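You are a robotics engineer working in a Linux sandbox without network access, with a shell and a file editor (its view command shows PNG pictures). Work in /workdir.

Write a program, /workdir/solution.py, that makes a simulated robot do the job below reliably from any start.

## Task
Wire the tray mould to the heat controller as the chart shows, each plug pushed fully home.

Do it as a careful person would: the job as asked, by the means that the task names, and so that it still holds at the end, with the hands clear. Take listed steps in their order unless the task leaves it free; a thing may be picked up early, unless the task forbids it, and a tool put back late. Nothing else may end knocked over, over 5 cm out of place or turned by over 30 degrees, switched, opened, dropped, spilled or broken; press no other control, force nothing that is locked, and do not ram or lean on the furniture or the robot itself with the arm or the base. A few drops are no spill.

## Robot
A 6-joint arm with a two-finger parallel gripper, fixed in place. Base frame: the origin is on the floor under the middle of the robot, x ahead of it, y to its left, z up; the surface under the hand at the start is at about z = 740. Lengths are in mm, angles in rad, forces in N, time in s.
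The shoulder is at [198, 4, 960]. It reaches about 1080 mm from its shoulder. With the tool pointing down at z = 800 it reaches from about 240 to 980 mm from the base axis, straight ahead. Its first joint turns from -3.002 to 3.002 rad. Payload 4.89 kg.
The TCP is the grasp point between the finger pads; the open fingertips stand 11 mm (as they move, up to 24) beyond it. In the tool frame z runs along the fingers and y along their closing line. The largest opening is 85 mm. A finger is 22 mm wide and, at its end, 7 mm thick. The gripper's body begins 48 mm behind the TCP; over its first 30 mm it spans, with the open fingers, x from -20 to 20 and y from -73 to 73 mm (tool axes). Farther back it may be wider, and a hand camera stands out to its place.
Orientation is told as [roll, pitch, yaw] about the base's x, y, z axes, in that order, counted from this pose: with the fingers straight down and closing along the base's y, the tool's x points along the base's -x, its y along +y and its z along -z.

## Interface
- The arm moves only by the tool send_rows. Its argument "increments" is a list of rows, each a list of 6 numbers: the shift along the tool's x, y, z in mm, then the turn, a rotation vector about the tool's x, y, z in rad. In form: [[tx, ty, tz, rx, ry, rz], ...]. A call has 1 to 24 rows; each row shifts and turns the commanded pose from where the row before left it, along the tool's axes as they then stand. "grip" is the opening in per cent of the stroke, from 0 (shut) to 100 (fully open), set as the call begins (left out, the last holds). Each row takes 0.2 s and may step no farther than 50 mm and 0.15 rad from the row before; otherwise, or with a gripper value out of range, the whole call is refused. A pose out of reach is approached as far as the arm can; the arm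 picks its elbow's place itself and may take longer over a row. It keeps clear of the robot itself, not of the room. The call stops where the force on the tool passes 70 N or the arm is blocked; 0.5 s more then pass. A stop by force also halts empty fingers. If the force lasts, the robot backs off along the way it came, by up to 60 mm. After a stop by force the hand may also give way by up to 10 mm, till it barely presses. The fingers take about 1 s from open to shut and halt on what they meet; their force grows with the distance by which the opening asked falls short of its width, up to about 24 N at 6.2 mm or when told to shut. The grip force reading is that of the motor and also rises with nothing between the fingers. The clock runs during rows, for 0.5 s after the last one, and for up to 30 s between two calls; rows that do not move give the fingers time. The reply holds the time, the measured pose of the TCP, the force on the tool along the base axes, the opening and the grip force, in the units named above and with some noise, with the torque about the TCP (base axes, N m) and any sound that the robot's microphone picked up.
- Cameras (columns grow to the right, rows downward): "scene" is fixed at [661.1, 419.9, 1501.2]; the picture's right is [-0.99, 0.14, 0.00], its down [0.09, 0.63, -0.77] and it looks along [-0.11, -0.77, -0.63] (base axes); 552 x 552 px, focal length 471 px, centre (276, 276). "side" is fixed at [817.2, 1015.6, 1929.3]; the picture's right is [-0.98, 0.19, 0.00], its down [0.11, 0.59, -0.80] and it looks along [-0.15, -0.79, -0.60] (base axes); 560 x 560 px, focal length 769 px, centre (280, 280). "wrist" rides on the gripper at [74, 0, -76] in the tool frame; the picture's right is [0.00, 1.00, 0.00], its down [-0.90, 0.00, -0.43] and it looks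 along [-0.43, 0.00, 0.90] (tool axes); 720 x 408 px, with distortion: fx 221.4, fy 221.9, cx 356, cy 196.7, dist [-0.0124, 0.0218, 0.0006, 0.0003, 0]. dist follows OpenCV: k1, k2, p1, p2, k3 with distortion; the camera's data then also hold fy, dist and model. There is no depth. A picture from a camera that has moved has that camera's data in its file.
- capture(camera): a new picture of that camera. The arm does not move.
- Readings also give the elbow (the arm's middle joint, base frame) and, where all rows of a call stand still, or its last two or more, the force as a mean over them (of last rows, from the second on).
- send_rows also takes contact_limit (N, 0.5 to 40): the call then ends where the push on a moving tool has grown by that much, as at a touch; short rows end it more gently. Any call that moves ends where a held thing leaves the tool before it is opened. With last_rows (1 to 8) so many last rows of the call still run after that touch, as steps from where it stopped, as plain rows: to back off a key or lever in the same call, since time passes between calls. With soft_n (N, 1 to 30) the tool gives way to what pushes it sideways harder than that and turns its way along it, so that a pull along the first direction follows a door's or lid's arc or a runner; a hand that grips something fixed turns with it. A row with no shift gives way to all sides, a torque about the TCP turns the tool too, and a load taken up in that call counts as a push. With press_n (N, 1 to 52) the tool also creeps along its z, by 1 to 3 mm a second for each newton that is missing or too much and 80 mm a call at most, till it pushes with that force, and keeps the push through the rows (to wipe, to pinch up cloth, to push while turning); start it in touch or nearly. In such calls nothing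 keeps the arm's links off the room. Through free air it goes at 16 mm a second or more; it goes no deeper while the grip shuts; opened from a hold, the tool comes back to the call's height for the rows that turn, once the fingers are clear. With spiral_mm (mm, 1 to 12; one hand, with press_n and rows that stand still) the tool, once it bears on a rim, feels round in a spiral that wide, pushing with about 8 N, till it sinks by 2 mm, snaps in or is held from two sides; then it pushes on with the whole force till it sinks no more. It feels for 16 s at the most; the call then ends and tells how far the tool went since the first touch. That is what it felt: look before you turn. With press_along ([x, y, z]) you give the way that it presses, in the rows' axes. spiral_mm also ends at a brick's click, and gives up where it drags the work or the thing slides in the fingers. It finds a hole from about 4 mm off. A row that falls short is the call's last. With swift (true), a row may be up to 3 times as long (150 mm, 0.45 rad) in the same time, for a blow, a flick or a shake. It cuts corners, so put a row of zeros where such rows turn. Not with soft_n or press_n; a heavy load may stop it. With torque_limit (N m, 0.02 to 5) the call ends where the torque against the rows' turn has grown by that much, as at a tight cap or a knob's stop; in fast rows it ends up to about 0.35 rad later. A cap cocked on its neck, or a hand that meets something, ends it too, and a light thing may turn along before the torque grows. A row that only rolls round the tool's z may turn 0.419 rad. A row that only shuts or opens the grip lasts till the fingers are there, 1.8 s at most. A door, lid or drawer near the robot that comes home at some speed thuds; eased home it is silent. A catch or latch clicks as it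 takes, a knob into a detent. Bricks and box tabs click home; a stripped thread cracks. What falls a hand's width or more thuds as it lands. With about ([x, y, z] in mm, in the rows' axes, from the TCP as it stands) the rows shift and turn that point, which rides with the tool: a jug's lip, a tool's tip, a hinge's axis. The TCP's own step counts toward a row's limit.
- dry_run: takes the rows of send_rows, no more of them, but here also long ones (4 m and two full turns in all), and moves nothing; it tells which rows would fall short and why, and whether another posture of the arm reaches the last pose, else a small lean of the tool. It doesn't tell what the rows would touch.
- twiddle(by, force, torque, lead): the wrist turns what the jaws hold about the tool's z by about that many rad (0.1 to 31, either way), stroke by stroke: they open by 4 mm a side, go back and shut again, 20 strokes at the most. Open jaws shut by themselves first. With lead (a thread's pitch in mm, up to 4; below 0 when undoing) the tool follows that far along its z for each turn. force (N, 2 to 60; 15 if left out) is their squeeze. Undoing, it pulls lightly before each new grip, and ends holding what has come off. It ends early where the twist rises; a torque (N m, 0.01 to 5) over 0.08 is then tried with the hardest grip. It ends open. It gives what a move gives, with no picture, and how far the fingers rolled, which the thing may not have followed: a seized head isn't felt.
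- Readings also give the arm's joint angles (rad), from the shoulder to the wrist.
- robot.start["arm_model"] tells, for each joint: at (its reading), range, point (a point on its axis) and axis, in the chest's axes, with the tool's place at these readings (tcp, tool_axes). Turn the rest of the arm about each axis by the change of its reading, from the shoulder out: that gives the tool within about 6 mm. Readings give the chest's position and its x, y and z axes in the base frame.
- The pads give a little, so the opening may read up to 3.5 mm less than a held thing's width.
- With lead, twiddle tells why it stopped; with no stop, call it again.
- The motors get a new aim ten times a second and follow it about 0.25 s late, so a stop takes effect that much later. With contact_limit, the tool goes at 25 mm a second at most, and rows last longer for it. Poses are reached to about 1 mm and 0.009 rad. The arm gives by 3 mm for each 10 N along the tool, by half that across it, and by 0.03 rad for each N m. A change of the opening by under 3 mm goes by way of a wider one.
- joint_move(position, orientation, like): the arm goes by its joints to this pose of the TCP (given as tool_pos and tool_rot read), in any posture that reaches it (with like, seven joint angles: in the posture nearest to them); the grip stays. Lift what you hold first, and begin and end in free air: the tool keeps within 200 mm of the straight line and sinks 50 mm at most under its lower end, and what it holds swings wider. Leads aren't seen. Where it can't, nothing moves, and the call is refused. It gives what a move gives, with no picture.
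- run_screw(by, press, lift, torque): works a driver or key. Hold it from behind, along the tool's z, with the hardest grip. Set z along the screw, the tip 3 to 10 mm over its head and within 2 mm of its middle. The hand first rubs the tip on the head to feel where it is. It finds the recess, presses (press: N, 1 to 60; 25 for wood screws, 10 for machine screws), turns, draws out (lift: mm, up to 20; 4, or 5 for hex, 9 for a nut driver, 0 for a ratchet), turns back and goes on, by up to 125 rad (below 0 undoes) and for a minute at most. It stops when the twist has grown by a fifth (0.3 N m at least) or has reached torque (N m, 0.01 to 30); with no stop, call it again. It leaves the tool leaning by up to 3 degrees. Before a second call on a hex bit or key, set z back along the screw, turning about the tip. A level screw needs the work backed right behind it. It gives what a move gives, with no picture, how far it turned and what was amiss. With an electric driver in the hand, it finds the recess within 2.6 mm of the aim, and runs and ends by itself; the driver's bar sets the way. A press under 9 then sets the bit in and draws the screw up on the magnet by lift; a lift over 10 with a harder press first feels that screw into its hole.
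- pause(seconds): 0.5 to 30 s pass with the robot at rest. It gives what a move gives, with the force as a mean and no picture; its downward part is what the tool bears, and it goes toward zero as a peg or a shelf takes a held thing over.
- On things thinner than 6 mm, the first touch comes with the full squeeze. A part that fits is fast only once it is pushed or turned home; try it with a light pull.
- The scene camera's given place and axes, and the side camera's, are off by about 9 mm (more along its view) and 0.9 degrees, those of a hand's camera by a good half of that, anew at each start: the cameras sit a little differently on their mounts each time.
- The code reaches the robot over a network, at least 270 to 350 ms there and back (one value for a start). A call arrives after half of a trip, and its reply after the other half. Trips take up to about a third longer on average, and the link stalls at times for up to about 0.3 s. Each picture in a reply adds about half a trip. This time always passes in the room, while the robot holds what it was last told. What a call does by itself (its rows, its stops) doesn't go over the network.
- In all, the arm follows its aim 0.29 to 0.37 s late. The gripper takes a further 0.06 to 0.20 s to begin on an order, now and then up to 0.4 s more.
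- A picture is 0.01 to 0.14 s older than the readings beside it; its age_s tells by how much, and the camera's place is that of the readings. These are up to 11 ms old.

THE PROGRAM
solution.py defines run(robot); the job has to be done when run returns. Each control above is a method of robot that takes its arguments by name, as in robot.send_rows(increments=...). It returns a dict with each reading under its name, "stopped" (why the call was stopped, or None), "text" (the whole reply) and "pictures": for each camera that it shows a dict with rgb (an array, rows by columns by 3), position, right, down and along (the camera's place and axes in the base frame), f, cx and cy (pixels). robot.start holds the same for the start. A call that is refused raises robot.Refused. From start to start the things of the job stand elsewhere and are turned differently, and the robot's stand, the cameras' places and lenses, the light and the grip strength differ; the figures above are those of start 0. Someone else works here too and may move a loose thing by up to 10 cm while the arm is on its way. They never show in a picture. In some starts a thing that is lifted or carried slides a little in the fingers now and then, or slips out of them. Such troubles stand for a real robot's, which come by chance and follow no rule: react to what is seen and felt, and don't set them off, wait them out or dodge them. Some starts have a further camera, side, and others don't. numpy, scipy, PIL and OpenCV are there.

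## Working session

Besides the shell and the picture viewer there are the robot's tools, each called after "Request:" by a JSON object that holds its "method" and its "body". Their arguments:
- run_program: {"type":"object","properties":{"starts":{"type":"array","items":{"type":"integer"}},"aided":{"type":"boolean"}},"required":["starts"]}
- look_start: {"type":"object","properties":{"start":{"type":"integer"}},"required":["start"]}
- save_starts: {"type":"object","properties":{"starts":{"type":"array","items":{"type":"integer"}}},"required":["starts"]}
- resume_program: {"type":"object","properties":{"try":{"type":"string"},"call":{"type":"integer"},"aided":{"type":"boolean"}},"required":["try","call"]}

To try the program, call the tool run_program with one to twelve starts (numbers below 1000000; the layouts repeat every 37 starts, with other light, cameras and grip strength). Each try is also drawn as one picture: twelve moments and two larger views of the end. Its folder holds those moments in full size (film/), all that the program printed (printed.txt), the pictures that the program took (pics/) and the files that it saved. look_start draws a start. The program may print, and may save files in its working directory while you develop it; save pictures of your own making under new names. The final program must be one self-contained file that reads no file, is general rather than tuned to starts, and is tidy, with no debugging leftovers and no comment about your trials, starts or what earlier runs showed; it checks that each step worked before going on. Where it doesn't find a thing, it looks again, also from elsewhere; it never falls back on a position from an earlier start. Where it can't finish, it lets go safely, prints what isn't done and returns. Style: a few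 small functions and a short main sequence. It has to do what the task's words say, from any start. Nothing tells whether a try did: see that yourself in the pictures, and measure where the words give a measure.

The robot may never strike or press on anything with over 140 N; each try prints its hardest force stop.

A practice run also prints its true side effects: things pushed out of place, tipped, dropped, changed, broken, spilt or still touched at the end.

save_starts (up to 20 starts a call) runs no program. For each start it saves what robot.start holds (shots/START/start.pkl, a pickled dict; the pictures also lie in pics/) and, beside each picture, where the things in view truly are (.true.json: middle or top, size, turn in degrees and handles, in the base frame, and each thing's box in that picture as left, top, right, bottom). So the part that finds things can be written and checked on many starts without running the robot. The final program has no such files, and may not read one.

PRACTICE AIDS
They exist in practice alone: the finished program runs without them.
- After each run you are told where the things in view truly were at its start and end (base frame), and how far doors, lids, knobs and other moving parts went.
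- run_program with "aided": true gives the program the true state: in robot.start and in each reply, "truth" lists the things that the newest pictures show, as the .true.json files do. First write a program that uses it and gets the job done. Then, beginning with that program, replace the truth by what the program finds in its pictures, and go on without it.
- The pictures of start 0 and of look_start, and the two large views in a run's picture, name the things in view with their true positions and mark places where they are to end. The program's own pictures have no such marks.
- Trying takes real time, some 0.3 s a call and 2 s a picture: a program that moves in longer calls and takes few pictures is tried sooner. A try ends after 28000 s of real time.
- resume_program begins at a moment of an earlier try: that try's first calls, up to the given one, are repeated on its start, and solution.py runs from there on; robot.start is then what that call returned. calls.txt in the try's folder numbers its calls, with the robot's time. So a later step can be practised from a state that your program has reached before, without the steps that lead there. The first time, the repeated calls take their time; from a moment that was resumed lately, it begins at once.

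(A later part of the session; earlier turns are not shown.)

```bash
cd /workdir && cat src/a_core.py src/b_arm.py src/h_grips.py src/i_handle.py
```

```text
"""Wires the tray mould to the heat controller as the chart on the bench shows."""
import itertools
from dataclasses import dataclass, replace
from functools import cached_property

import cv2
import numpy as np
from scipy import ndimage
from scipy.optimize import least_squares
from scipy.spatial.distance import cdist
from scipy.spatial.transform import Rotation

RED, GREEN = 1, -1                     # heater and sensor; the sign of their tint
UP = np.array([0.0, 0.0, 1.0])
FINGERS_DOWN = np.diag([-1.0, 1.0, -1.0])
BENCH_Z = 740.0                        # a first guess; the cameras refine it
BENCH_EDGE = -298.0                    # the bench's front edge, counted from the panels

# A socket panel. Its frame: x into the panel, y to the left, z up, origin amid the sockets.
SOCKET_Y = 44.0 * (2.5 - np.arange(6))
SOCKET_HEIGHT, LABEL_Z, LABEL_SIZE = 42.0, 26.0, (40.5, 19.0)
MOULD_NAMES, MOULD_KINDS = "H1 S1 H2 S2 H3 S3".split(), (RED, GREEN) * 3
CONTROLLER_NAMES, CONTROLLER_KINDS = "HA HB HC SA SB SC".split(), (RED,) * 3 + (GREEN,) * 3
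# Bearing, elevation, tilt and roll of the camera in degrees, and its distance from a panel.
PANEL_LOOKS = ((0, 35, 10, 0, 175), (0, 35, 35, 0, 185), (35, 35, 30, 15, 185), (30, 55, 55, -25, 185),
               (0, 55, 55, 0, 175), (-30, 55, 55, 25, 185), (-35, 35, 30, -15, 185), (0, 30, 20, 0, 250))
# Place and lean of the hand over the bench.
SURVEY_LOOKS = (([-150, 0, 280], 0.05), ([-150, -220, 240], 0.05), ([-150, 220, 240], 0.05),
                ([-60, 0, 330], 0.0), ([-220, 0, 300], 0.3))

# A plug. Its frame: x along the pins, z up, origin amid the body.
PLUG_HALF = {RED: np.array([16.6, 9.0, 9.0]), GREEN: np.array([17.0, 12.5, 6.5])}
PLUG_LENGTH, PLUG_ROUNDING, PIN_TIP, BOOT_END, BOOT_WIDTH = 34.0, 3.0, 30.0, -27.0, 8.3
# How far a fit may shift and turn a plug, by what keeps it in place.
LYING, FREE = (5, 5, 0.1, 0.01, 0.01, 0.2), (5, 5, 3, 0.15, 0.08, 0.2)
HELD, SEATED = (3, 0.5, 2, 0.01, 0.08, 0.01), (5, 1, 0.1, 0.01, 0.01, 0.01)
LEAD_LENGTH, LEAD_RADIUS = 496.0, 2.2
PAIRINGS = np.array([p for p in itertools.permutations(range(6)) if all(p[p[i]] == i != p[i] for i in range(6))])

FINGER_PLAY = 7.0                      # by how much the fingers open wider than what they take
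SEATING_FORCE = 26.0


class Failed(Exception):
    """A step did not work."""


# ---------------------------------------------------------------- geometry

def pose(position=(0, 0, 0), rotation=np.eye(3)):
    matrix = np.eye(4)
    matrix[:3, :3], matrix[:3, 3] = rotation, position
    return matrix


def turn(yaw=0.0, pitch=0.0, roll=0.0):
    return Rotation.from_euler("xyz", [roll, pitch, yaw]).as_matrix()


def nudge(vector):
    """The pose made of a shift and a rotation vector."""
    return pose(vector[:3], cv2.Rodrigues(np.asarray(vector[3:6], float))[0])


def apply(matrix, points):
    return np.asarray(points, float) @ matrix[:3, :3].T + matrix[:3, 3]


def inverse(matrix):
    return np.linalg.inv(matrix)


def heading(matrix):
    return np.arctan2(matrix[1, 0], matrix[0, 0])


def wrap(angle):
    return (angle + np.pi) % (2 * np.pi) - np.pi


def hand(position, yaw=0.0, lean=0.0, roll=0.0):
    """A tool pose with the camera behind the fingers, which lean forward by lean."""
    return pose(position, turn(yaw, -lean, roll) @ FINGERS_DOWN)


def raised(matrix, height):
    return pose(height * UP) @ matrix


def distance(a, b):
    return np.linalg.norm(a[:3, 3] - b[:3, 3])


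def grid(*axes):
    """Points (..., 3) from one value or range for each of x, y and z."""
    return np.squeeze(np.stack(np.meshgrid(*axes, indexing="ij"), -1)).astype(float)


# ---------------------------------------------------------------- pictures

class View:
    """A picture with the place of its camera."""

    def __init__(self, picture, correction=np.eye(4)):
        self.rgb = np.array(picture["rgb"], np.float32)
        self.light = self.rgb.sum(-1)
        bright = self.rgb[self.light >= np.median(self.light)] + 1
        self.rgb /= np.median(bright / bright.mean(1, keepdims=True), 0)
        self.exposure = float(np.median(bright))
        # Above zero for red, below zero for green, near zero for grey, brown and brass.
        self.chroma = self.rgb @ np.float32([1, -1.5, 0.5])
        axes = np.array([picture["right"], picture["down"], picture["along"]], float).T
        self.given = pose(picture["position"], Rotation.from_matrix(axes).as_matrix())
        self.pose = self.given @ correction
        self.focal = np.array([picture["f"], picture.get("fy", picture["f"])], float)
        self.centre = np.array([picture["cx"], picture["cy"]], float) - 0.5
        self.distortion = np.asarray(picture.get("dist", np.zeros(5)), float)

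    @cached_property
    def tint(self):
        return self.chroma / (self.light + 0.5 * self.exposure)

    @cached_property
    def layers(self):
        """For each pixel: how surely it is red, how surely it is green, and its light."""
        return np.dstack([self.colour(RED), self.colour(GREEN), self.light])

    def project(self, points, camera=None):
        local = apply(inverse(self.pose if camera is None else camera), points)
        x, y = np.moveaxis(np.clip(local[..., :2] / np.maximum(local[..., 2:], 1e-3), -4, 4), -1, 0)
        k1, k2, p1, p2, k3 = self.distortion
        r2 = x * x + y * y
        radial = 1 + r2 * (k1 + r2 * (k2 + r2 * k3))
        bent = (x * radial + 2 * p1 * x * y + p2 * (r2 + 2 * x * x),
                y * radial + 2 * p2 * x * y + p1 * (r2 + 2 * y * y))
        return np.stack(bent, -1) * self.focal + self.centre

    def sample(self, image, points):
        """What an image of this view shows at an array of points; zero outside it."""
        pixels = self.project(points).astype(np.float32)
        return cv2.remap(image, pixels.reshape(len(pixels), -1, 2), None,
                         cv2.INTER_LINEAR).reshape(pixels.shape[:-1] + image.shape[2:])

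    def probe(self, kind, points):
        """At the points: how surely they have that kind's colour, how surely the other's, and their light."""
        red, green, light = np.moveaxis(self.sample(self.layers, points), -1, 0)
        return (red, green, light) if kind == RED else (green, red, light)

    def colour(self, kind):
        """From 0 to 1, how surely each pixel has the colour of that kind of lead."""
        return np.clip((kind * self.tint - 0.04) / 0.08, 0, 1)


def peak(scores):
    """The best score and its place from the middle of the array, finer than a cell."""
    at = np.array(np.unravel_index(np.argmax(scores), scores.shape))
    place = at - (np.array(scores.shape) - 1) / 2
    if (at == 0).any() or (at == np.array(scores.shape) - 1).any():
        return 0.0, place
    for axis, step in enumerate(np.eye(2, dtype=int)):
        low, mid, high = scores[tuple(at - step)], scores[tuple(at)], scores[tuple(at + step)]
        place[axis] += 0.5 * (low - high) / min(low - 2 * mid + high, -1e-9)
    return float(scores[tuple(at)]), place


def match(image, template):
    return peak(cv2.matchTemplate(image.astype(np.float32), template.astype(np.float32),
                                  cv2.TM_CCOEFF_NORMED))


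# ---------------------------------------------------------------- the arm

class Arm:
    """Moves the tool between poses given in the base frame."""

    def __init__(self, robot):
        self.robot, self.reading = robot, robot.start
        self.model = robot.start["arm_model"]
        self.chest = pose(robot.start["chest position"], np.array(robot.start["chest axes"]).T)
        self.aim, self.sounds = self.pose, ""
        self.correction = np.eye(4)    # from the hand camera's given place to its true one

    @property
    def pose(self):
        roll, pitch, yaw = self.reading["tool_rot"]
        return pose(self.reading["tool_pos"], turn(yaw, pitch, roll) @ FINGERS_DOWN)

    @property
    def force(self):
        return np.array(self.reading.get("mean force", self.reading["force"]))

    def send(self, rows, opening=None, **options):
        if opening is not None:
            options["grip"] = float(np.clip(opening / 0.85, 0, 100))
        try:
            self.reading = self.robot.send_rows(increments=np.array(rows, float).tolist(), **options)
        except self.robot.Refused as refusal:
            raise Failed(f"a move was refused ({refusal})") from refusal
        self.sounds += str(self.reading.get("heard", ""))
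        for row in rows:
            self.aim = self.aim @ nudge(row)
        if self.reading["stopped"] or "press_n" in options or "soft_n" in options:
            self.aim = self.pose
        return not self.reading["stopped"]

    def move(self, *targets, step=45.0, rest=0, **options):
        """Goes through the poses on straight lines; false if the move was stopped."""
        rows, here = [], self.aim
        for target in targets:
            shift = target[:3, 3] - here[:3, 3]
            twist = Rotation.from_matrix(here[:3, :3].T @ target[:3, :3]).as_rotvec()
            count = int(max(np.linalg.norm(shift) / step, np.linalg.norm(twist) / 0.13)) + 1
            for _ in range(count):
                rows.append(np.r_[here[:3, :3].T @ shift, twist] / count)
                here = here @ nudge(rows[-1])
        rows += [np.zeros(6)] * rest
        return all(self.send(rows[i:i + 24], **options) for i in range(0, len(rows), 24))

    def settle(self, target):
        """Trims the aim until the fingertips are where the target puts them."""
        for _ in range(4):
            error = apply(target, [0, 0, 20]) - apply(self.pose, [0, 0, 20])
            if np.linalg.norm(error) < 0.6:
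                break
            self.move(pose(0.75 * error) @ self.aim, rest=1)

    def look(self, camera="wrist"):
        picture = self.robot.capture(camera=camera)["pictures"][camera]
        return View(picture, self.correction if camera == "wrist" else np.eye(4))

    def look_from(self, *targets, **options):
        self.move(*targets, rest=2, **options)
        return self.look()

    def reaches(self, target):
        """Whether the arm gets there without winding up its wrist or stretching its elbow."""
        if Rotation.from_matrix(self.aim[:3, :3].T @ target[:3, :3]).magnitude() > 2.3:
            return False
        angles = self.joints_for(target)
        return angles is not None and angles[3] > 0.3

    def joints_for(self, target):
        """Joint angles for a tool pose in the present posture, or None if it is out of reach."""
        model, goal = self.model, inverse(self.chest) @ target
        low, high = np.array(model["range"]).T
        angles = np.array(self.reading["joint angles"], float)
        for _ in range(60):
            chain, joints = np.eye(4), []
            for point, axis, change in zip(model["point"], model["axis"], angles - model["at"]):
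                joints.append((apply(chain, point), chain[:3, :3] @ axis))
                chain = chain @ nudge(np.r_[point, np.multiply(axis, change)]) @ pose(np.negative(point))
            tool = chain @ pose(model["tcp"], np.array(model["tool_axes"]).T)
            error = np.r_[(goal[:3, 3] - tool[:3, 3]) / 400,
                          Rotation.from_matrix(goal[:3, :3] @ tool[:3, :3].T).as_rotvec()]
            if np.linalg.norm(error) < 2e-3:
                return angles
            jacobian = np.array([np.r_[np.cross(axis, tool[:3, 3] - point) / 400, axis]
                                 for point, axis in joints])
            change = np.linalg.solve(jacobian @ jacobian.T + 1e-3 * np.eye(len(angles)), jacobian @ error)
            angles = np.clip(angles + change * min(1, 0.35 / np.abs(change).max()), low, high)
        return None


# ---------------------------------------------------------------- choosing a grip

@dataclass
class Grip:
    tool: np.ndarray                   # the tool's pose in the plug's frame
    width: float


def fingertip(opening):
    """How far the fingertips stand beyond the TCP."""
    return 24 - (opening / 2 - 4.7) ** 2 / 114


def side_grip(plug, lean=0.25, along=-1.0, lift=0.0):
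    """By its two sides, with the pins free."""
    tips = [along, 0, 1.5 + lift + 11 * np.sin(lean) - plug.half[2]]
    return Grip(hand(tips, 0, lean) @ pose([0, 0, -fingertip(2 * plug.half[1])]), 2 * plug.half[1])


def boot_grip(plug):
    """By the boot, so that the fingers can push against the back of the body."""
    return Grip(side_grip(plug, 0.0, -plug.half[0] - 13, -4.0 if plug.socket else -0.5).tool, BOOT_WIDTH)


def end_grips():
    """By the ends of the body, above the boot and the pins: this needs no room beside the plug."""
    return [Grip(hand([0, 0, 0], side * np.pi / 2, lean) @ pose([aside, 0, -5.3 - fingertip(PLUG_LENGTH)]), PLUG_LENGTH)
            for lean, aside in ((0.5, 1), (-0.5, -1), (0.3, 4), (-0.3, -4)) for side in (1, -1)]


def clutter(plug, along=0.0):
    """The share of the bench on both sides of a plug that leads or other plugs cover."""
    sides = np.outer([-1, 1], plug.half[1] + np.arange(4, 14, 2)).ravel()
    red, green, _ = plug.close_view.probe(RED, apply(plug.frame, grid(along + np.arange(-13, 14, 2), sides, 0)))
    return (red + green).mean()


def side_grips(plug):
    """The grips that clear the leads beside the plug come first; the others keep above them."""
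    lifts = {along: 3.7 * (clutter(plug, along) > 0.03) for along in (-1.0, -7.0, 2.0)}
    return [side_grip(plug, lean, along, lifts[along])
            for lean in (0.25, 0.42) for along in sorted(lifts, key=lifts.get)]


def obstacles(bench, plugs):
    points = [bench.faces, *bench.bumps]
    for plug in plugs:
        body = grid(np.linspace(-1, 1, 5), np.linspace(-1, 1, 3), [0, 1]).reshape(-1, 3) * (plug.half - 0.5)
        ends = [[x, side * y, 2] for x, y in ((BOOT_END, 3), (-22, 4.5), (23, 6.5), (PIN_TIP, 6.5)) for side in (-1, 1)]
        points.append(apply(plug.frame, np.r_[body, ends]))
    return np.concatenate(points)


def room(frame, grip, points):
    """How far the hand keeps from the points when it takes a plug at this frame."""
    half = (grip.width + FINGER_PLAY) / 2
    x, y, z = apply(inverse(frame @ grip.tool), points).T
    # Fingertips, fingers, knuckles, links, body and camera: from x, to x, half width, from height.
    parts = np.array([[-11, 11, half + 7.5, 0], [-11, 11, half + 12, 12], [-20, 20, half + 32, 38],
                      [-20, 20, 60, 55], [-20, 20, 68, 68], [-60, 105, 48, 78]]).T[..., None]
    return np.max([parts[0] - x, x - parts[1], np.abs(y) - parts[2], parts[3] + z - fingertip(grip.width)], 0).min()


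def first_grip(arm, grips, frames, points, least=0.0):
    """The first of the grips that has the least room asked, and is within reach, at all of these frames."""
    return next((grip for grip in grips if all(room(frame, grip, points) > least for frame in frames)
                 and all(arm.reaches(frame @ grip.tool) for frame in frames)), None)


def under_lead(bench, frame, socket, margin=55):
    """Whether a plug at this frame would lie under the leads from this socket and the filled ones."""
    x, y = bench.local(frame)[:2, 3]
    span = [bench.local(other.frame)[1, 3] for other in bench.sockets if other.filled or other is socket]
    return x > -145 - margin and max(min(span) - y, y - max(span)) < margin + x / 4


def within(points, plug, margin=3):
    """Which of the points lie over or under the plug."""
    return (np.abs(apply(inverse(plug.frame), points)) < plug.half + margin)[:, :2].all(1)


def lies_on(other, plug, length=0):
    """Whether the other plug, or this length of its lead, seems to lie on top of the plug's lead."""
    view = plug.overview
    lead, tail = (ndimage.zoom(points, (6, 1), order=1, mode="nearest") for points in (plug.lead, other.lead))
    tail = tail[:1 + int(len(tail) * length / (LEAD_LENGTH / 2))]
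    met = within(lead, other) | (cdist(view.project(lead), view.project(tail)).min(1) < 1.5)
    return not other.socket and (met & (other.kind * view.sample(view.tint, lead) > -0.03)).any()


def covered(plug):
    """Whether something lies on the plug, whose top is otherwise evenly lit."""
    top = grid(np.linspace(-1, 1, 14), np.linspace(-1, 1, 10), 1) * (plug.half - [4, 3.5, 0])
    colour, _, light = plug.close_view.probe(plug.kind, apply(plug.frame, top))
    low, high = np.percentile(colour * light, [4, 75])
    return low < 0.8 * high


def tangle_cost(plug, laid, neighbours):
    """How much the plug and its lead would lie on or across the others, were it laid down like this."""
    way = np.linspace(laid.frame[:3, 3], plug.frame[:3, 3], len(plug.lead))
    slack = plug.lead + way - way[-1]
    lead = np.r_[slack, np.linspace(slack[0], slack[-1], len(slack))]
    loose = [other for other in neighbours if not other.socket]
    return (80 * sum(within(lead, other, 6).any() for other in loose)
            + 25 * sum(cdist(way[:, :2], other.lead[:, :2]).min() < 5 for other in loose)
            + 60 * sum(within(other.lead, laid, margin).any() for other in neighbours for margin in (3, 10))
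            + 300 * clutter(laid))


def free_places(bench, plug, anchor, neighbours, socket):
    """Frames where the plug could be laid and, once the socket is filled, be taken by its sides; best first."""
    places, here, points = [], bench.local(plug.frame), obstacles(bench, neighbours)
    yaw = np.clip(heading(here), -1.75, 1.75)
    tether = max(distance(plug.frame, anchor.frame), LEAD_LENGTH + (-40 if anchor.socket else 40))
    for x, y in here[:2, 3] + grid(np.arange(-150, 151, 10), np.arange(-90, 91, 15)).reshape(-1, 2):
        frame = bench.frame @ pose([x, y, plug.half[2]], turn(yaw))
        shift, drag = distance(frame, plug.frame), max(distance(frame, anchor.frame) - tether, 0)
        if (BENCH_EDGE + 60 < x < -80 and drag < (30 if anchor.socket else 90) and shift > 25
                and not under_lead(bench, frame, socket)):
            space = min(room(frame, side_grip(plug), points), 20)
            cost = (shift + 2 * drag - 4 * space - 15 * min(space, 5) + 60 * under_lead(bench, frame, socket, 72)
                    + 1.2 * max(220 - abs(y), 0) + 1.5 * max(BENCH_EDGE + 115 - x, 0)
                    + tangle_cost(plug, replace(plug, frame=frame), neighbours))
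            places.append((cost, frame))
    return [frame for _, frame in sorted(places, key=lambda place: place[0])]


# ---------------------------------------------------------------- handling a plug

def clear_height(bench, tool, height=125.0):
    """The tool's pose, raised if need be until the hand is clear of all plugs and leads."""
    return raised(tool, max(height - bench.local(tool)[2, 3], 0))


def postures(view, bench, plug):
    """Fits of a plug to a close view and its overview: on the bench, or on top of something."""
    sight = plug.overview.pose[:3, 3] - plug.frame[:3, 3]
    for height, spread, doubt in ((0, LYING, 0.0), (7, FREE, 0.15), (15, FREE, 0.15)):
        x, y = bench.local(pose(sight * height / sight[2]) @ plug.frame)[:2, 3]
        for found in find_plugs(view, raised(bench.frame, height), (x - 14, x + 14), (y - 14, y + 14), plug.kind)[:1]:
            fit = fit_plug([view, plug.overview], found, spread)
            yield replace(fit, score=fit.score - doubt)


def look_closely(arm, bench, plug):
    """Gives a loose plug its close view, and from that a better place."""
    if plug.close_view:
        return
    x, y = bench.local(plug.frame)[:2, 3]
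    looks = [bench.frame @ hand([min(x + 45, 0), y, 125], 0, lean) for lean in (0.2, 0.45)]
    view = arm.look_from(next(filter(arm.reaches, looks), looks[-1]))
    keep('close', replace(plug)) #DBG
    best = max(postures(view, bench, plug), key=lambda fit: fit.score, default=None)
    if not best:
        raise Failed("a plug is no longer where it was")
    plug.frame, plug.close_view = right_way_round(view, best, [plug]).frame, view
    note('close', vec(bench.local(plug.frame)), plug.half[2], best.score, 'way', right_way_round.dbg) #DBG


def take(arm, bench, plug, grip):
    """Shuts the fingers on a plug. Returns the plug's frame in the tool's."""
    above = plug.frame @ grip.tool @ pose([0, 0, -28])
    nearer = arm.look_from(clear_height(bench, above), above, opening=max(grip.width, 2 * plug.half[1]) + FINGER_PLAY)
    seen = fit_plug([plug.close_view, nearer], plug, SEATED if plug.socket else FREE)
    keep('above', replace(seen)) #DBG
    note('above', vec(inverse(plug.frame) @ seen.frame), seen.score, fit_plug([nearer], seen, HELD).score, 'grip', vec(grip.tool @ pose([0, 0, 23.5], FINGERS_DOWN))) #DBG
    if fit_plug([nearer], seen, HELD).score < 0.35:
        raise Failed("a plug is no longer where it was")
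    frame = seen.frame
    if bench.local(frame)[2, 3] < plug.half[2] + 1.5:
        frame = pose([*frame[:2, 3], bench.frame[2, 3] + plug.half[2]], turn(heading(frame)))
    target = frame @ grip.tool
    arm.move(target @ pose([0, 0, -20]) @ inverse(arm.pose) @ arm.aim, rest=1, opening=grip.width + FINGER_PLAY)
    arm.settle(target @ pose([0, 0, -20]))
    arm.move(arm.aim @ pose([0, 0, 20]), step=5, rest=1, contact_limit=8)
    note('down', vec(inverse(target) @ arm.pose), arm.reading['force']) #DBG
    if (inverse(target) @ arm.pose)[2, 3] > -3:
        arm.move(opening=0, rest=2)
        note('shut', arm.reading['gripper_width'], arm.reading['force']) #DBG
    if not -3 < arm.reading["gripper_width"] - grip.width < 1.6:
        tips = grid(0, np.array([-1, 1]) * (grip.width / 2 + FINGER_PLAY), fingertip(grip.width))
        bench.bumps.append(apply(arm.pose, tips))
        raise Failed("something is in the fingers' way")
    held = inverse(grip.tool)
    held[[0, 2], 3] = (inverse(arm.pose) @ frame)[[0, 2], 3]
    arm.look(); keep('shut', replace(plug, frame=arm.pose @ held, socket=None)) #DBG
    return held


def check_hold(arm, grip):
    if abs(arm.reading["gripper_width"] - grip.width) > 3.5:
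        raise Failed("a plug slipped from the fingers")


def release(arm, bench):
    arm.move(opening=min(arm.reading["gripper_width"], 34) + FINGER_PLAY, rest=2)
    back = arm.aim @ pose([0, 0, -30])
    arm.move(back, clear_height(bench, back), step=20)


def lay_down(arm, target, lift):
    """Carries what is held over to the tool pose target, lift above it, and lowers it till it touches."""
    over = raised(target, lift)
    if arm.move(raised(arm.aim, max(over[2, 3] - arm.aim[2, 3], 12)), over, raised(target, 14), step=15, rest=1):
        arm.move(raised(arm.aim, target[2, 3] + 0.5 - arm.pose[2, 3]), step=4, rest=1, contact_limit=6)


def push_home(arm, socket, held):
    """Pushes the held plug till it snaps in, bears hard or the fingers slide. True if it is home."""
    ahead, snapped = socket.frame[:3, 0], False
    for _ in range(14):
        force = -ahead @ arm.force
        sunk = (inverse(socket.frame) @ arm.pose @ held)[0, 3]
        note('  push', sunk, force) #DBG
        if snapped or force > SEATING_FORCE + (8 if sunk < -0.5 else 0) or sunk > 5:
            break
        snapped = "snap" in arm.sounds
        arm.move(pose(ahead * np.clip((SEATING_FORCE - force) / 3, 2, 6)) @ arm.aim, step=2, rest=2)
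    home = sunk > -3 and (snapped or force > SEATING_FORCE)
    for _ in range(3):
        force = -ahead @ arm.force
        if force > 6:
            arm.move(pose(-ahead * (force - 2) / 3.2) @ arm.aim, step=3, rest=2)
    note('  eased', vec(inverse(socket.frame) @ arm.pose @ held), socket.frame[:3, :3].T @ arm.force) #DBG
    return home


def insert(arm, socket, plug, grip, held):
    """Brings the held plug before the socket, checks how it sits in the fingers and pushes it home."""
    ahead = socket.frame[:3, 0]
    for attempt in range(2):
        view = arm.look_from(socket.frame @ pose([-48, 0, 0]) @ inverse(held), step=20)
        check_hold(arm, grip)
        seen = fit_plug([view], replace(plug, frame=arm.pose @ held), HELD, (8, 5, 3, 2))
        slid = inverse(arm.pose @ held) @ seen.frame
        keep('held', replace(plug, frame=arm.pose @ held, socket=None)) #DBG
        note('held', vec(slid), seen.score, 'true', true_offset(arm.pose @ held)) #DBG
        if socket.tries < 8 and (distance(slid, pose()) > 5 or seen.score < 0.7):
            raise Failed("a plug slid in the fingers")
        if distance(slid, pose()) > 4 or attempt:
            held = held @ slid
        before = socket.frame @ pose([plug.half[0] - PIN_TIP - 4, 0, 0]) @ inverse(held)
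        arm.move(before @ inverse(arm.pose) @ arm.aim, step=12, rest=1)
        arm.settle(before)
        arm.sounds = ""
        arm.move(pose(10 * ahead) @ arm.aim, step=2, rest=2)
        check_hold(arm, grip)
        note('enter', vec(inverse(socket.frame) @ arm.pose @ held), socket.frame[:3, :3].T @ arm.force) #DBG
        entered = -ahead @ arm.force < 10
        if not entered:
            arm.move(pose(-5 * ahead) @ arm.aim)
            arm.send([np.zeros(6)] * 3, press_n=15, spiral_mm=6, press_along=(ahead @ arm.aim[:3, :3]).tolist())
            arm.move(rest=2)
            note('spiral', vec(inverse(socket.frame) @ arm.pose @ held)) #DBG
        home = push_home(arm, socket, held)
        if home or (entered and (inverse(socket.frame) @ arm.pose @ held)[0, 3] > -2):
            return home
    raise Failed(f"the plug would not go into {socket.name}")


def check_seat(arm, bench, socket):
    """Looks down on the plug in the socket and pushes it in from behind if it stands proud or askew."""
    for _ in range(3):
        view = arm.look_from(socket.frame @ hand([10, 0, 85], 0, 0.15), opening=85)
        plug = fit_plug([view], Plug(socket.kind, socket.frame, socket=socket, close_view=view), SEATED, (9, 5, 3, 2))
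        keep('seat', replace(plug, socket=None)) #DBG
        note('seat', socket.name, vec(inverse(socket.frame) @ plug.frame)[:2], plug.score, 'true', true_offset(socket.frame)) #DBG
        if plug.score < 0.3:
            break
        sunk, aside = (inverse(socket.frame) @ plug.frame)[:2, 3]
        if sunk > -0.45 and abs(aside) < 0.8:
            return
        note('RESEAT') #DBG
        held = take(arm, bench, plug, boot_grip(plug))
        arm.sounds = ""
        home = push_home(arm, socket, held @ pose([-2, 0, 0]))
        release(arm, bench)
        if home:
            return
    raise Failed(f"the plug in {socket.name} is not home")
```

```bash
cd /workdir && cat src/c_panels.py src/d_chart.py src/e_plugs.py src/f_bench.py
```

```text
# ---------------------------------------------------------------- the socket panels

def spot_panels(view, span=1150, cell=6.0):
    """Rough frames of both panels from their rows of red and green labels, and a score."""
    steps = np.arange(-span, span, cell)
    flat = grid(steps, steps, LABEL_Z)
    best = (0.0, None)
    for yaw in np.radians(np.arange(-180, 180, 3)):
        frame = pose([0, 0, BENCH_Z + SOCKET_HEIGHT], turn(yaw))
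        beyond = max(apply(inverse(frame), view.pose[:3, 3])[0], inverse(frame)[0, 3] + 350)
        points = flat[steps > beyond]
        if len(points) < 2:
            continue
        strip = cv2.blur(view.sample(view.tint, apply(frame, points)), (int(30 / cell) | 1, 1))
        maps = []
        for kinds in (MOULD_KINDS, CONTROLLER_KINDS):
            labels = [np.clip(kind * np.roll(strip, -int(np.floor(y / cell)), 1), -0.1, 0.12)
                      for kind, y in zip(kinds, SOCKET_Y)]
            maps.append(np.min(labels, 0) + np.mean(labels, 0))
        near = (int(60 / cell) | 1, int(120 / cell) | 1)
        beside = np.roll(ndimage.maximum_filter(maps[1], near), int(310 / cell), 1)
        both = np.minimum(maps[0], beside) + 0.25 * (maps[0] + beside)
        at = np.unravel_index(np.argmax(both), both.shape)
        if both[at] > best[0]:
            close = np.abs(points - points[at] - [0, -310, 0]).max(-1) < 70
            other = np.unravel_index(np.argmax(np.where(close, maps[1], -1)), both.shape)
            best = (both[at], [frame @ pose(points[i] * [1, 1, 0] - [0, cell / 2, 0]) for i in (at, other)])
    return best


def face_points(y, z, half_width, half_height, cell):
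    """A patch of a panel's face as it is seen from the front."""
    across, down = (cell * np.arange(-round(h / cell), round(h / cell) + 1) for h in (half_width, half_height))
    return grid(0, y - across, z - down).transpose(1, 0, 2)


def label_pattern(points, kinds):
    rows = np.abs(points[..., 2] - LABEL_Z) < LABEL_SIZE[1] / 2
    return sum(kind * (np.abs(points[..., 1] - y) < LABEL_SIZE[0] / 2) for kind, y in zip(kinds, SOCKET_Y)) * rows


def ring_pattern(points, kind):
    radius, holes = (5.5, [0.0]) if kind == RED else (3.3, [-5.6, 5.6])
    return sum(np.exp(-((np.hypot(points[..., 1] - y, points[..., 2]) - radius) / 1.0) ** 2) for y in holes)


def find_labels(view, frame, kinds, reach):
    """The labels in a view, as pairs of a point on the panel and its pixel."""
    strip = view.sample(view.chroma, apply(frame, face_points(0, LABEL_Z, 136 + reach, 14 + reach, 1)))
    score, (down, right) = match(strip, label_pattern(face_points(0, LABEL_Z, 136, 14, 1), kinds))
    found = []
    for y in (SOCKET_Y[1:] + SOCKET_Y[:-1]) / 2 if score > 0.4 else []:
        patch = view.sample(view.chroma, apply(frame, face_points(y - right, LABEL_Z - down, 46 + 14, 14 + 10, 1)))
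        score, (dz, dy) = match(patch, label_pattern(face_points(y, LABEL_Z, 46, 14, 1), kinds))
        if score > 0.55:
            found.append(([0, y, LABEL_Z], view.project(apply(frame, [0, y - right - dy, LABEL_Z - down - dz]))))
    return found


def find_rings(view, frame, kinds, reach, cell=0.25):
    """The rims of the sockets in a view, as pairs of a point on the panel and its pixel."""
    found = []
    for y, kind in zip(SOCKET_Y, kinds):
        ends = view.project(apply(frame, [[0, y, 0], [0, y + 1, 0], [0, y, 1]]))
        if np.linalg.svd(ends[1:] - ends[0])[1].min() < 0.6:
            continue
        patch = view.sample(view.rgb, apply(frame, face_points(y, 0, 11 + reach, 8 + reach, cell))).max(-1)
        ridges = cv2.morphologyEx(patch, cv2.MORPH_TOPHAT, cv2.getStructuringElement(cv2.MORPH_ELLIPSE, (17, 17)))
        score, (dz, dy) = match(ridges, ring_pattern(face_points(0, 0, 11, 8, cell), kind))
        if score > 0.6:
            found.append(([0, y, 0], view.project(apply(frame, [0, y - dy * cell, -dz * cell]))))
    return found


def adjust(views, frames, finder, reach, noise, mount_play=1.0):
    """Fits both panels and the camera's mount to what the views show.

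    Returns the frames, the mount's correction and the number of good sightings on each panel."""
    sightings = []
    for view, (index, kinds) in itertools.product(views, enumerate((MOULD_KINDS, CONTROLLER_KINDS))):
        found = finder(view, frames[index], kinds, reach)
        if found:
            sightings.append((view, index, *map(np.array, zip(*found))))

    def unpack(x):
        return [pose([*x[i:i + 2], x[12]], turn(x[i + 2])) for i in (6, 9)], nudge(x[:6])

    def misses(x):
        panels, correction = unpack(x)
        return [view.project(apply(panels[index], points), view.given @ correction) - pixels
                for view, index, points, pixels in sightings]

    guess = np.r_[np.zeros(6), frames[0][:2, 3], heading(frames[0]), frames[1][:2, 3], heading(frames[1]),
                  BENCH_Z + SOCKET_HEIGHT]
    spread = np.r_[np.array([6, 6, 12, 0.015, 0.015, 0.015]) * mount_play, [100, 100, 0.2] * 2, 10 * mount_play]
    fit = least_squares(lambda x: np.concatenate([*(m.ravel() / noise for m in misses(x)), (x - guess) / spread]),
                        guess, x_scale=spread, loss="soft_l1").x
    good = [0, 0]
    for (_, index, _, _), miss in zip(sightings, misses(fit)):
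        good[index] += int((np.linalg.norm(miss, axis=1) < 3 * noise).sum())
    for view in views:
        view.pose = view.given @ nudge(fit[:6])
    adjust.dbg = sightings, misses(fit), fit #DBG
    return *unpack(fit), good


# ---------------------------------------------------------------- the chart

def chart_rows(view, kind):
    """The lettering at both ends of each row of this colour: two boxes joined by a line."""
    mask = cv2.morphologyEx(np.uint8(kind * view.tint > 0.04), cv2.MORPH_CLOSE, np.ones((1, 15), np.uint8))
    upright = -np.sign(view.pose[2, 1])
    flat = np.float32([[12, 12], [468, 12], [468, 54], [12, 54]])
    rows = []
    for contour in cv2.findContours(mask, cv2.RETR_EXTERNAL, cv2.CHAIN_APPROX_NONE)[0]:
        hull, (_, _, width, height) = cv2.convexHull(contour), cv2.boundingRect(contour)
        if width < max(100, 4 * height) or not 0.3 < cv2.contourArea(contour) / (cv2.contourArea(hull) + 1) < 0.8:
            continue
        corners = cv2.approxPolyN(np.float32(hull), 4).reshape(-1, 2)
        if len(corners) == 4:
            corners = corners if cv2.contourArea(corners, True) > 0 else corners[::-1]
            corners = np.roll(corners, -np.argmax(upright * (np.roll(corners, -1, 0) - corners)[:, 0]), 0)
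            row = cv2.warpPerspective(view.rgb[..., 2], cv2.getPerspectiveTransform(corners, flat), (480, 66))
            rows.append((row[:, :140], row[:, -140:]))
    return rows


def likeness(box, label):
    """How well a socket's label matches the lettering in a box of the chart."""
    label = cv2.GaussianBlur(label, (0, 0), 1.2)
    return max(cv2.matchTemplate(box, cv2.resize(label, None, fx=wide, fy=high), cv2.TM_CCOEFF_NORMED).max()
               for wide in np.arange(0.8, 1.45, 0.05) for high in np.arange(0.8, 1.3, 0.06))


def assign(costs):
    """The cheapest choice of a different column for each row, and its lead over the next best."""
    rows, columns = costs.shape
    ranked = sorted((costs[range(rows), choice].sum(), choice)
                    for choice in itertools.permutations(range(columns), rows))
    return list(ranked[0][1]), ranked[1][0] - ranked[0][0] if len(ranked) > 1 else np.inf


def read_chart(view, labels):
    """For each socket of the mould the controller's socket, or None if the chart isn't legible."""
    wiring = {}
    for kind in (RED, GREEN):
        rows, ends = chart_rows(view, kind), []
        if len(rows) != MOULD_KINDS.count(kind):
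            return None
        for side, kinds in enumerate((MOULD_KINDS, CONTROLLER_KINDS)):
            sockets = np.flatnonzero(np.array(kinds) == kind)
            scores = np.array([[likeness(row[side], labels[side][i]) for i in sockets] for row in rows])
            best, margin = assign(-scores)
            note('chart', kind, side, scores[np.arange(3), best], margin) #DBG
            if margin < 0.08 or scores[np.arange(len(best)), best].min() < 0.6:
                return None
            ends.append(sockets[best].tolist())
        wiring.update(zip(*ends))
    return wiring


def socket_labels(views, frame, kinds):
    """The lettering above each socket, from the first view that has every label where it belongs, or None."""
    patches = [apply(frame, face_points(y, LABEL_Z, 17, 8.5, 0.5)) for y in SOCKET_Y]
    for view in views:
        if all(kind * view.sample(view.tint, patch).mean() > 0.07 for kind, patch in zip(kinds, patches)):
            return [view.sample(view.rgb, patch)[..., 2] for patch in patches]
    return None


# ---------------------------------------------------------------- plugs

@dataclass(eq=False)
class Plug:
    kind: int
    frame: np.ndarray
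    score: float = 0.0
    socket: "Socket" = None            # the one it is in, if any
    lead: np.ndarray = None            # points along its half of the lead
    overview: View = None              # the view of the whole bench that it was found in
    close_view: View = None

    @property
    def half(self):
        return PLUG_HALF[self.kind]


BOX_EDGES = np.array([c for c in itertools.product((-1.0, 0.0, 1.0), repeat=3) if c.count(0) == 1])


def outline(half, eye, count):
    """Points on the outline of a plug's body seen from the eye, and their outward normals."""
    inner = half - PLUG_ROUNDING
    middles, axes = BOX_EDGES * inner, BOX_EDGES == 0
    normals = np.cross(axes, middles - eye)
    normals *= (np.sign((normals * middles).sum(1)) / np.linalg.norm(normals, axis=1))[:, None]
    seen = (normals * middles >= 0).all(1)
    points = middles + PLUG_ROUNDING * normals + np.linspace(-0.9, 0.9, count)[:, None, None] * axes * inner
    points, normals = points[:, seen].reshape(-1, 3), np.tile(normals[seen], (count, 1))
    beside_boot = (normals[:, 0] > -0.2) | (np.abs(points[:, 1]) > 5)
    return points[beside_boot], normals[beside_boot]


def plug_edges(view, plug, reach):
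    """Along the plug's outline: how its freedoms move each point outward, how far out the
    picture has the edge, and how well it shows it (per mm; zero where it shows none)."""
    eye = apply(inverse(plug.frame), view.pose[:3, 3])
    pixel = apply(inverse(view.pose), plug.frame[:3, 3])[2] / view.focal[0]
    points, normals = outline(plug.half, eye, 9)
    offsets = np.arange(-reach - 3 * pixel, reach + 3 * pixel, pixel / 4)
    lines = apply(plug.frame, points[:, None] + offsets[:, None] * normals[:, None])
    rough, fine = (np.maximum(-ndimage.gaussian_filter1d(np.clip(plug.kind * view.sample(image, lines), 0, top),
                                                         2.5, order=1, mode="nearest"), 0)
                   for image, top in ((view.tint, 0.2), (view.chroma, 255)))
    nearest = np.argmax(rough * np.exp(-(offsets / offsets[0]) ** 2), 1)
    found = offsets[nearest]
    for _ in range(3):
        weights = fine ** 2 * np.exp(-((offsets - found[:, None]) / (1.5 * pixel)) ** 2) + 1e-9
        found = weights @ offsets / weights.sum(1)
    clear = (rough[np.arange(len(rough)), nearest] > 0.004) & (np.abs(found) < reach + pixel)
    clear &= (normals[:, 0] < 0.2) | (plug.socket is None)
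    return np.c_[normals, np.cross(points, normals)], found, clear / pixel


def fit_plug(views, plug, spread, reaches=(5, 3, 2)):
    """Fits the plug's outline to the views, each of its six freedoms within about spread.

    The score of the result is the share of the outline that was found."""
    change, spread = np.zeros(6), np.asarray(spread, float)
    for reach in reaches:
        moved = replace(plug, frame=plug.frame @ nudge(change))
        jacobian, found, sharp = map(np.concatenate, zip(*(plug_edges(view, moved, reach) for view in views)))
        step = np.zeros(6)
        for tolerance in (2 * reach, reach, reach / 2, reach / 2):
            trust = (sharp / (1 + ((found - jacobian @ step) / tolerance) ** 2)) ** 2
            step = np.linalg.solve(jacobian.T * trust @ jacobian + np.diag(spread ** -2),
                                   jacobian.T @ (trust * found) - change / spread ** 2)
        change += step
    share = np.mean((sharp > 0) & (np.abs(found - jacobian @ step) * sharp < 1.5))
    fit_plug.dbg = jacobian, found - jacobian @ step, sharp #DBG
    return replace(plug, frame=plug.frame @ nudge(change), score=share)


def plug_scores(view, kind, frame, shifts):
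    """How much the view looks like a plug at this frame, for each shift of it."""
    half = PLUG_HALF[kind]
    points, normals = outline(half, apply(inverse(frame), view.pose[:3, 3]), 4)
    parts = [np.r_[points - 2 * normals, grid([-9, 0, 9], 0, half[2])], points + 2.5 * normals,
             grid([-24.5, -22], 0, 2), grid([-31, -35], 0, 0), grid([24, 28], [-3, 3], 2).reshape(-1, 3),
             grid([-45, -22, 0, 22, 45], [-28, 28], -half[2]).reshape(-1, 3)]
    places = apply(frame, np.concatenate(parts)) + shifts[:, None]
    cuts = np.cumsum([len(part) for part in parts])[:-1]
    colour, foreign, light = view.probe(kind, places)
    body, around, boot, lead, pins, _ = (part.mean(1) for part in np.split(colour, cuts, 1))
    hidden = [part.mean(1) for part in np.split(foreign, cuts, 1)]
    light = np.split(light, cuts, 1)
    dark = np.clip(1.5 - 2 * light[2].mean(1) / (np.percentile(light[5], 75, axis=1) + 1), 0, 1)
    return (1.3 * (body + 0.6 * hidden[0]) - 0.8 * around + 0.3 * np.maximum(dark * (1 - boot / 2), hidden[2] / 2)
            + 0.15 * (lead + hidden[3] / 2) - 0.15 * pins - 0.75)


def rear_signs(view, kind, frame):
    """How clearly a plug at this frame has a black boot and a thin lead behind it, and brass ahead."""
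    boot = view.sample(view.light, apply(frame, grid([-25, -23, -21], [-1, 0, 1], 2))).mean()
    lead = view.probe(kind, apply(frame, grid([-35, -31], [-8, 0, 8], 1)))[0].mean(0)
    pins = view.sample(view.rgb, apply(frame, grid([21, 23, 25], [-6, -5, 5, 6], 2)))
    brass = np.clip(8 * (pins[..., :2].min(-1) - pins[..., 2]) / (pins.sum(-1) + 30), 0, 1).mean()
    return np.array([-np.log(boot + 10), lead @ [-0.3, 1, -0.3], brass * (kind == GREEN)])


def right_way_round(view, plug, earlier):
    """The plug, turned end for end if the view, or the earlier plugs near it, speak for that."""
    turned = plug.frame @ pose(rotation=turn(np.pi))
    signs = np.clip(rear_signs(view, plug.kind, plug.frame) - rear_signs(view, plug.kind, turned), -1, 1).sum()
    right_way_round.dbg = signs #DBG
    signs += np.clip(sum(other.frame[:3, 0] @ plug.frame[:3, 0] * np.exp(-(distance(other.frame, plug.frame) / 70) ** 2)
                         for other in earlier), -0.9, 0.9)
    return plug if signs >= 0 else replace(plug, frame=turned)


def find_plugs(view, area, depth, width, kind):
    """The plugs that lie on the bench within these ranges of x and y of the frame area, clearest first."""
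    places = apply(area, grid(np.arange(*depth, 2.0), np.arange(*width, 2.0), PLUG_HALF[kind][2]))
    bridged = cv2.morphologyEx(view.sample(view.colour(kind), places), cv2.MORPH_CLOSE, np.ones((5, 5)))
    blobs, count = ndimage.label(cv2.blur(bridged, (7, 7)) > 0.8)
    guesses = []
    for blob in range(1, count + 1):
        middles = places[blobs == blob]
        middles = middles[::len(middles) // 500 + 1]
        shifts = middles - middles.mean(0)
        for yaw in np.arange(0, 2 * np.pi, 0.2):
            frame = pose(middles.mean(0), turn(yaw))
            scores = plug_scores(view, kind, frame, shifts)
            guesses += [Plug(kind, pose(shifts[i]) @ frame, scores[i])
                        for i in np.argsort(-scores)[:30] if scores[i] > 0.4]
    guesses.sort(key=lambda plug: -plug.score)
    cores = np.array([apply(plug.frame, grid([-0.7, 0, 0.7], [-0.5, 0.5], 0) * plug.half) for plug in guesses])
    plugs, free = [], np.ones(len(guesses), bool)
    while free.any():
        plugs.append(guesses[np.argmax(free)])
        free &= ~(np.abs(apply(inverse(plugs[-1].frame), cores)) < plugs[-1].half)[..., :2].all(3).any((1, 2))
    return plugs


# ---------------------------------------------------------------- getting to know the bench

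@dataclass(eq=False)
class Socket:
    name: str
    kind: int
    frame: np.ndarray                  # that of a plug which is fully home in it
    partner: "Socket" = None           # the one that the chart joins it to
    filled: bool = False
    tries: int = 0                     # steps spent on filling it


class Bench:
    """The two panels and their sockets. Its frame lies on the bench top between the panels."""

    def __init__(self, panels):
        self.panels = panels
        self.frame = between(*panels)
        self.mould, self.controller = (
            [Socket(name, kind, panel @ pose([-PLUG_HALF[kind][0], y, 0])) for name, kind, y in zip(*row, SOCKET_Y)]
            for panel, row in zip(panels, ((MOULD_NAMES, MOULD_KINDS), (CONTROLLER_NAMES, CONTROLLER_KINDS))))
        self.sockets = [socket for pair in zip(self.mould[::-1], self.controller) for socket in pair]
        face = grid([-3, 20], np.arange(-141, 142, 6), np.arange(-39, 40, 6)).reshape(-1, 3)
        self.faces = np.concatenate([apply(panel, face) for panel in panels])
        self.bumps = []                # points where the fingers have lately met something unseen

    def local(self, frame):
        return inverse(self.frame) @ frame

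    def hides(self, view, frame):
        """Whether a panel stands between the camera and this place."""
        eye, place = self.local(view.pose)[:3, 3], self.local(frame)[:3, 3]
        return place[0] > -5 and abs(np.interp(0, [eye[0], place[0]], [eye[1], place[1]])) < 300


def between(mould, controller):
    ahead = mould[:3, 0] + controller[:3, 0]
    return pose((mould + controller)[:3, 3] / 2 - SOCKET_HEIGHT * UP, turn(np.arctan2(ahead[1], ahead[0])))


def panel_guesses(arm):
    """Where the panels may be: first from the pictures at hand, then from looking round."""
    spotted = [spot_panels(View(picture)) for picture in arm.robot.start["pictures"].values()]
    yield from sorted(spotted, key=lambda guess: -guess[0])
    for bearing in (0.0, -0.8, 0.0, 0.8):
        yield spot_panels(arm.look_from(hand(turn(bearing) @ [520, 0, BENCH_Z + 330], bearing, 0.5)))
        yield spot_panels(arm.look("scene"))


def panel_views(arm, panel, mount):
    """Close views of a panel from all round. The first shows its labels best."""
    views = []
    for bearing, elevation, tilt, roll, away in PANEL_LOOKS:
        bearing, elevation, tilt, roll = np.radians([bearing, elevation, tilt, roll])
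        camera = pose(-away * turn(bearing, elevation)[:, 0], turn(bearing, tilt, roll)[:, [1, 2, 0]])
        if arm.reaches(panel @ camera @ inverse(mount)):
            views.append(arm.look_from(panel @ camera @ inverse(mount)))
    return views


def find_bench(arm):
    """Measures the panels and the hand camera's mount. Returns the bench and its sockets' labels."""
    for score, panels in panel_guesses(arm):
        if score < 0.1:
            continue
        view = arm.look_from(between(*panels) @ hand([-160, 0, 215], 0, 0.45))
        score, panels = spot_panels(view)
        note('rough', score) #DBG
        if score < 0.2:
            continue
        panels, _, good = adjust([view], panels, find_labels, 40, 1.5, mount_play=0.01)
        if min(good) < 2:
            continue
        mount = inverse(arm.pose) @ view.given
        views = [panel_views(arm, panel, mount) for panel in panels]
        for finder, reach, noise in ((find_labels, 30, 1.5), (find_labels, 8, 1.5),
                                     (find_rings, 4, 0.3), (find_rings, 2, 0.3)):
            panels, correction, good = adjust(views[0] + views[1], panels, finder, reach, noise)
        note('fine', good, adjust.dbg[2] * ([1]*3+[1000]*3+[1,1,57.296]*2+[1])) #DBG
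        labels = list(map(socket_labels, views, panels, (MOULD_KINDS, CONTROLLER_KINDS)))
        if min(good) >= 12 and all(labels):
            arm.correction = correction
            keep('cal', panels, correction) #DBG
            return Bench(panels), labels
    raise Failed("the mould and the controller were not found")


def find_wiring(arm, bench, labels):
    """Gives each socket its partner from the chart behind the mould."""
    for position, lean in (([10, 150, 260], 1.3), ([-60, 150, 260], 1.35), ([30, 150, 310], 1.25),
                           ([-60, 0, 280], 1.35), ([-60, 280, 280], 1.35), ([-60, -150, 300], 1.35)):
        wiring = read_chart(arm.look_from(bench.frame @ hand(position, 0, lean)), labels)
        if wiring:
            for a, b in wiring.items():
                bench.mould[a].partner, bench.controller[b].partner = bench.controller[b], bench.mould[a]
            return
    raise Failed("the chart could not be read")
```

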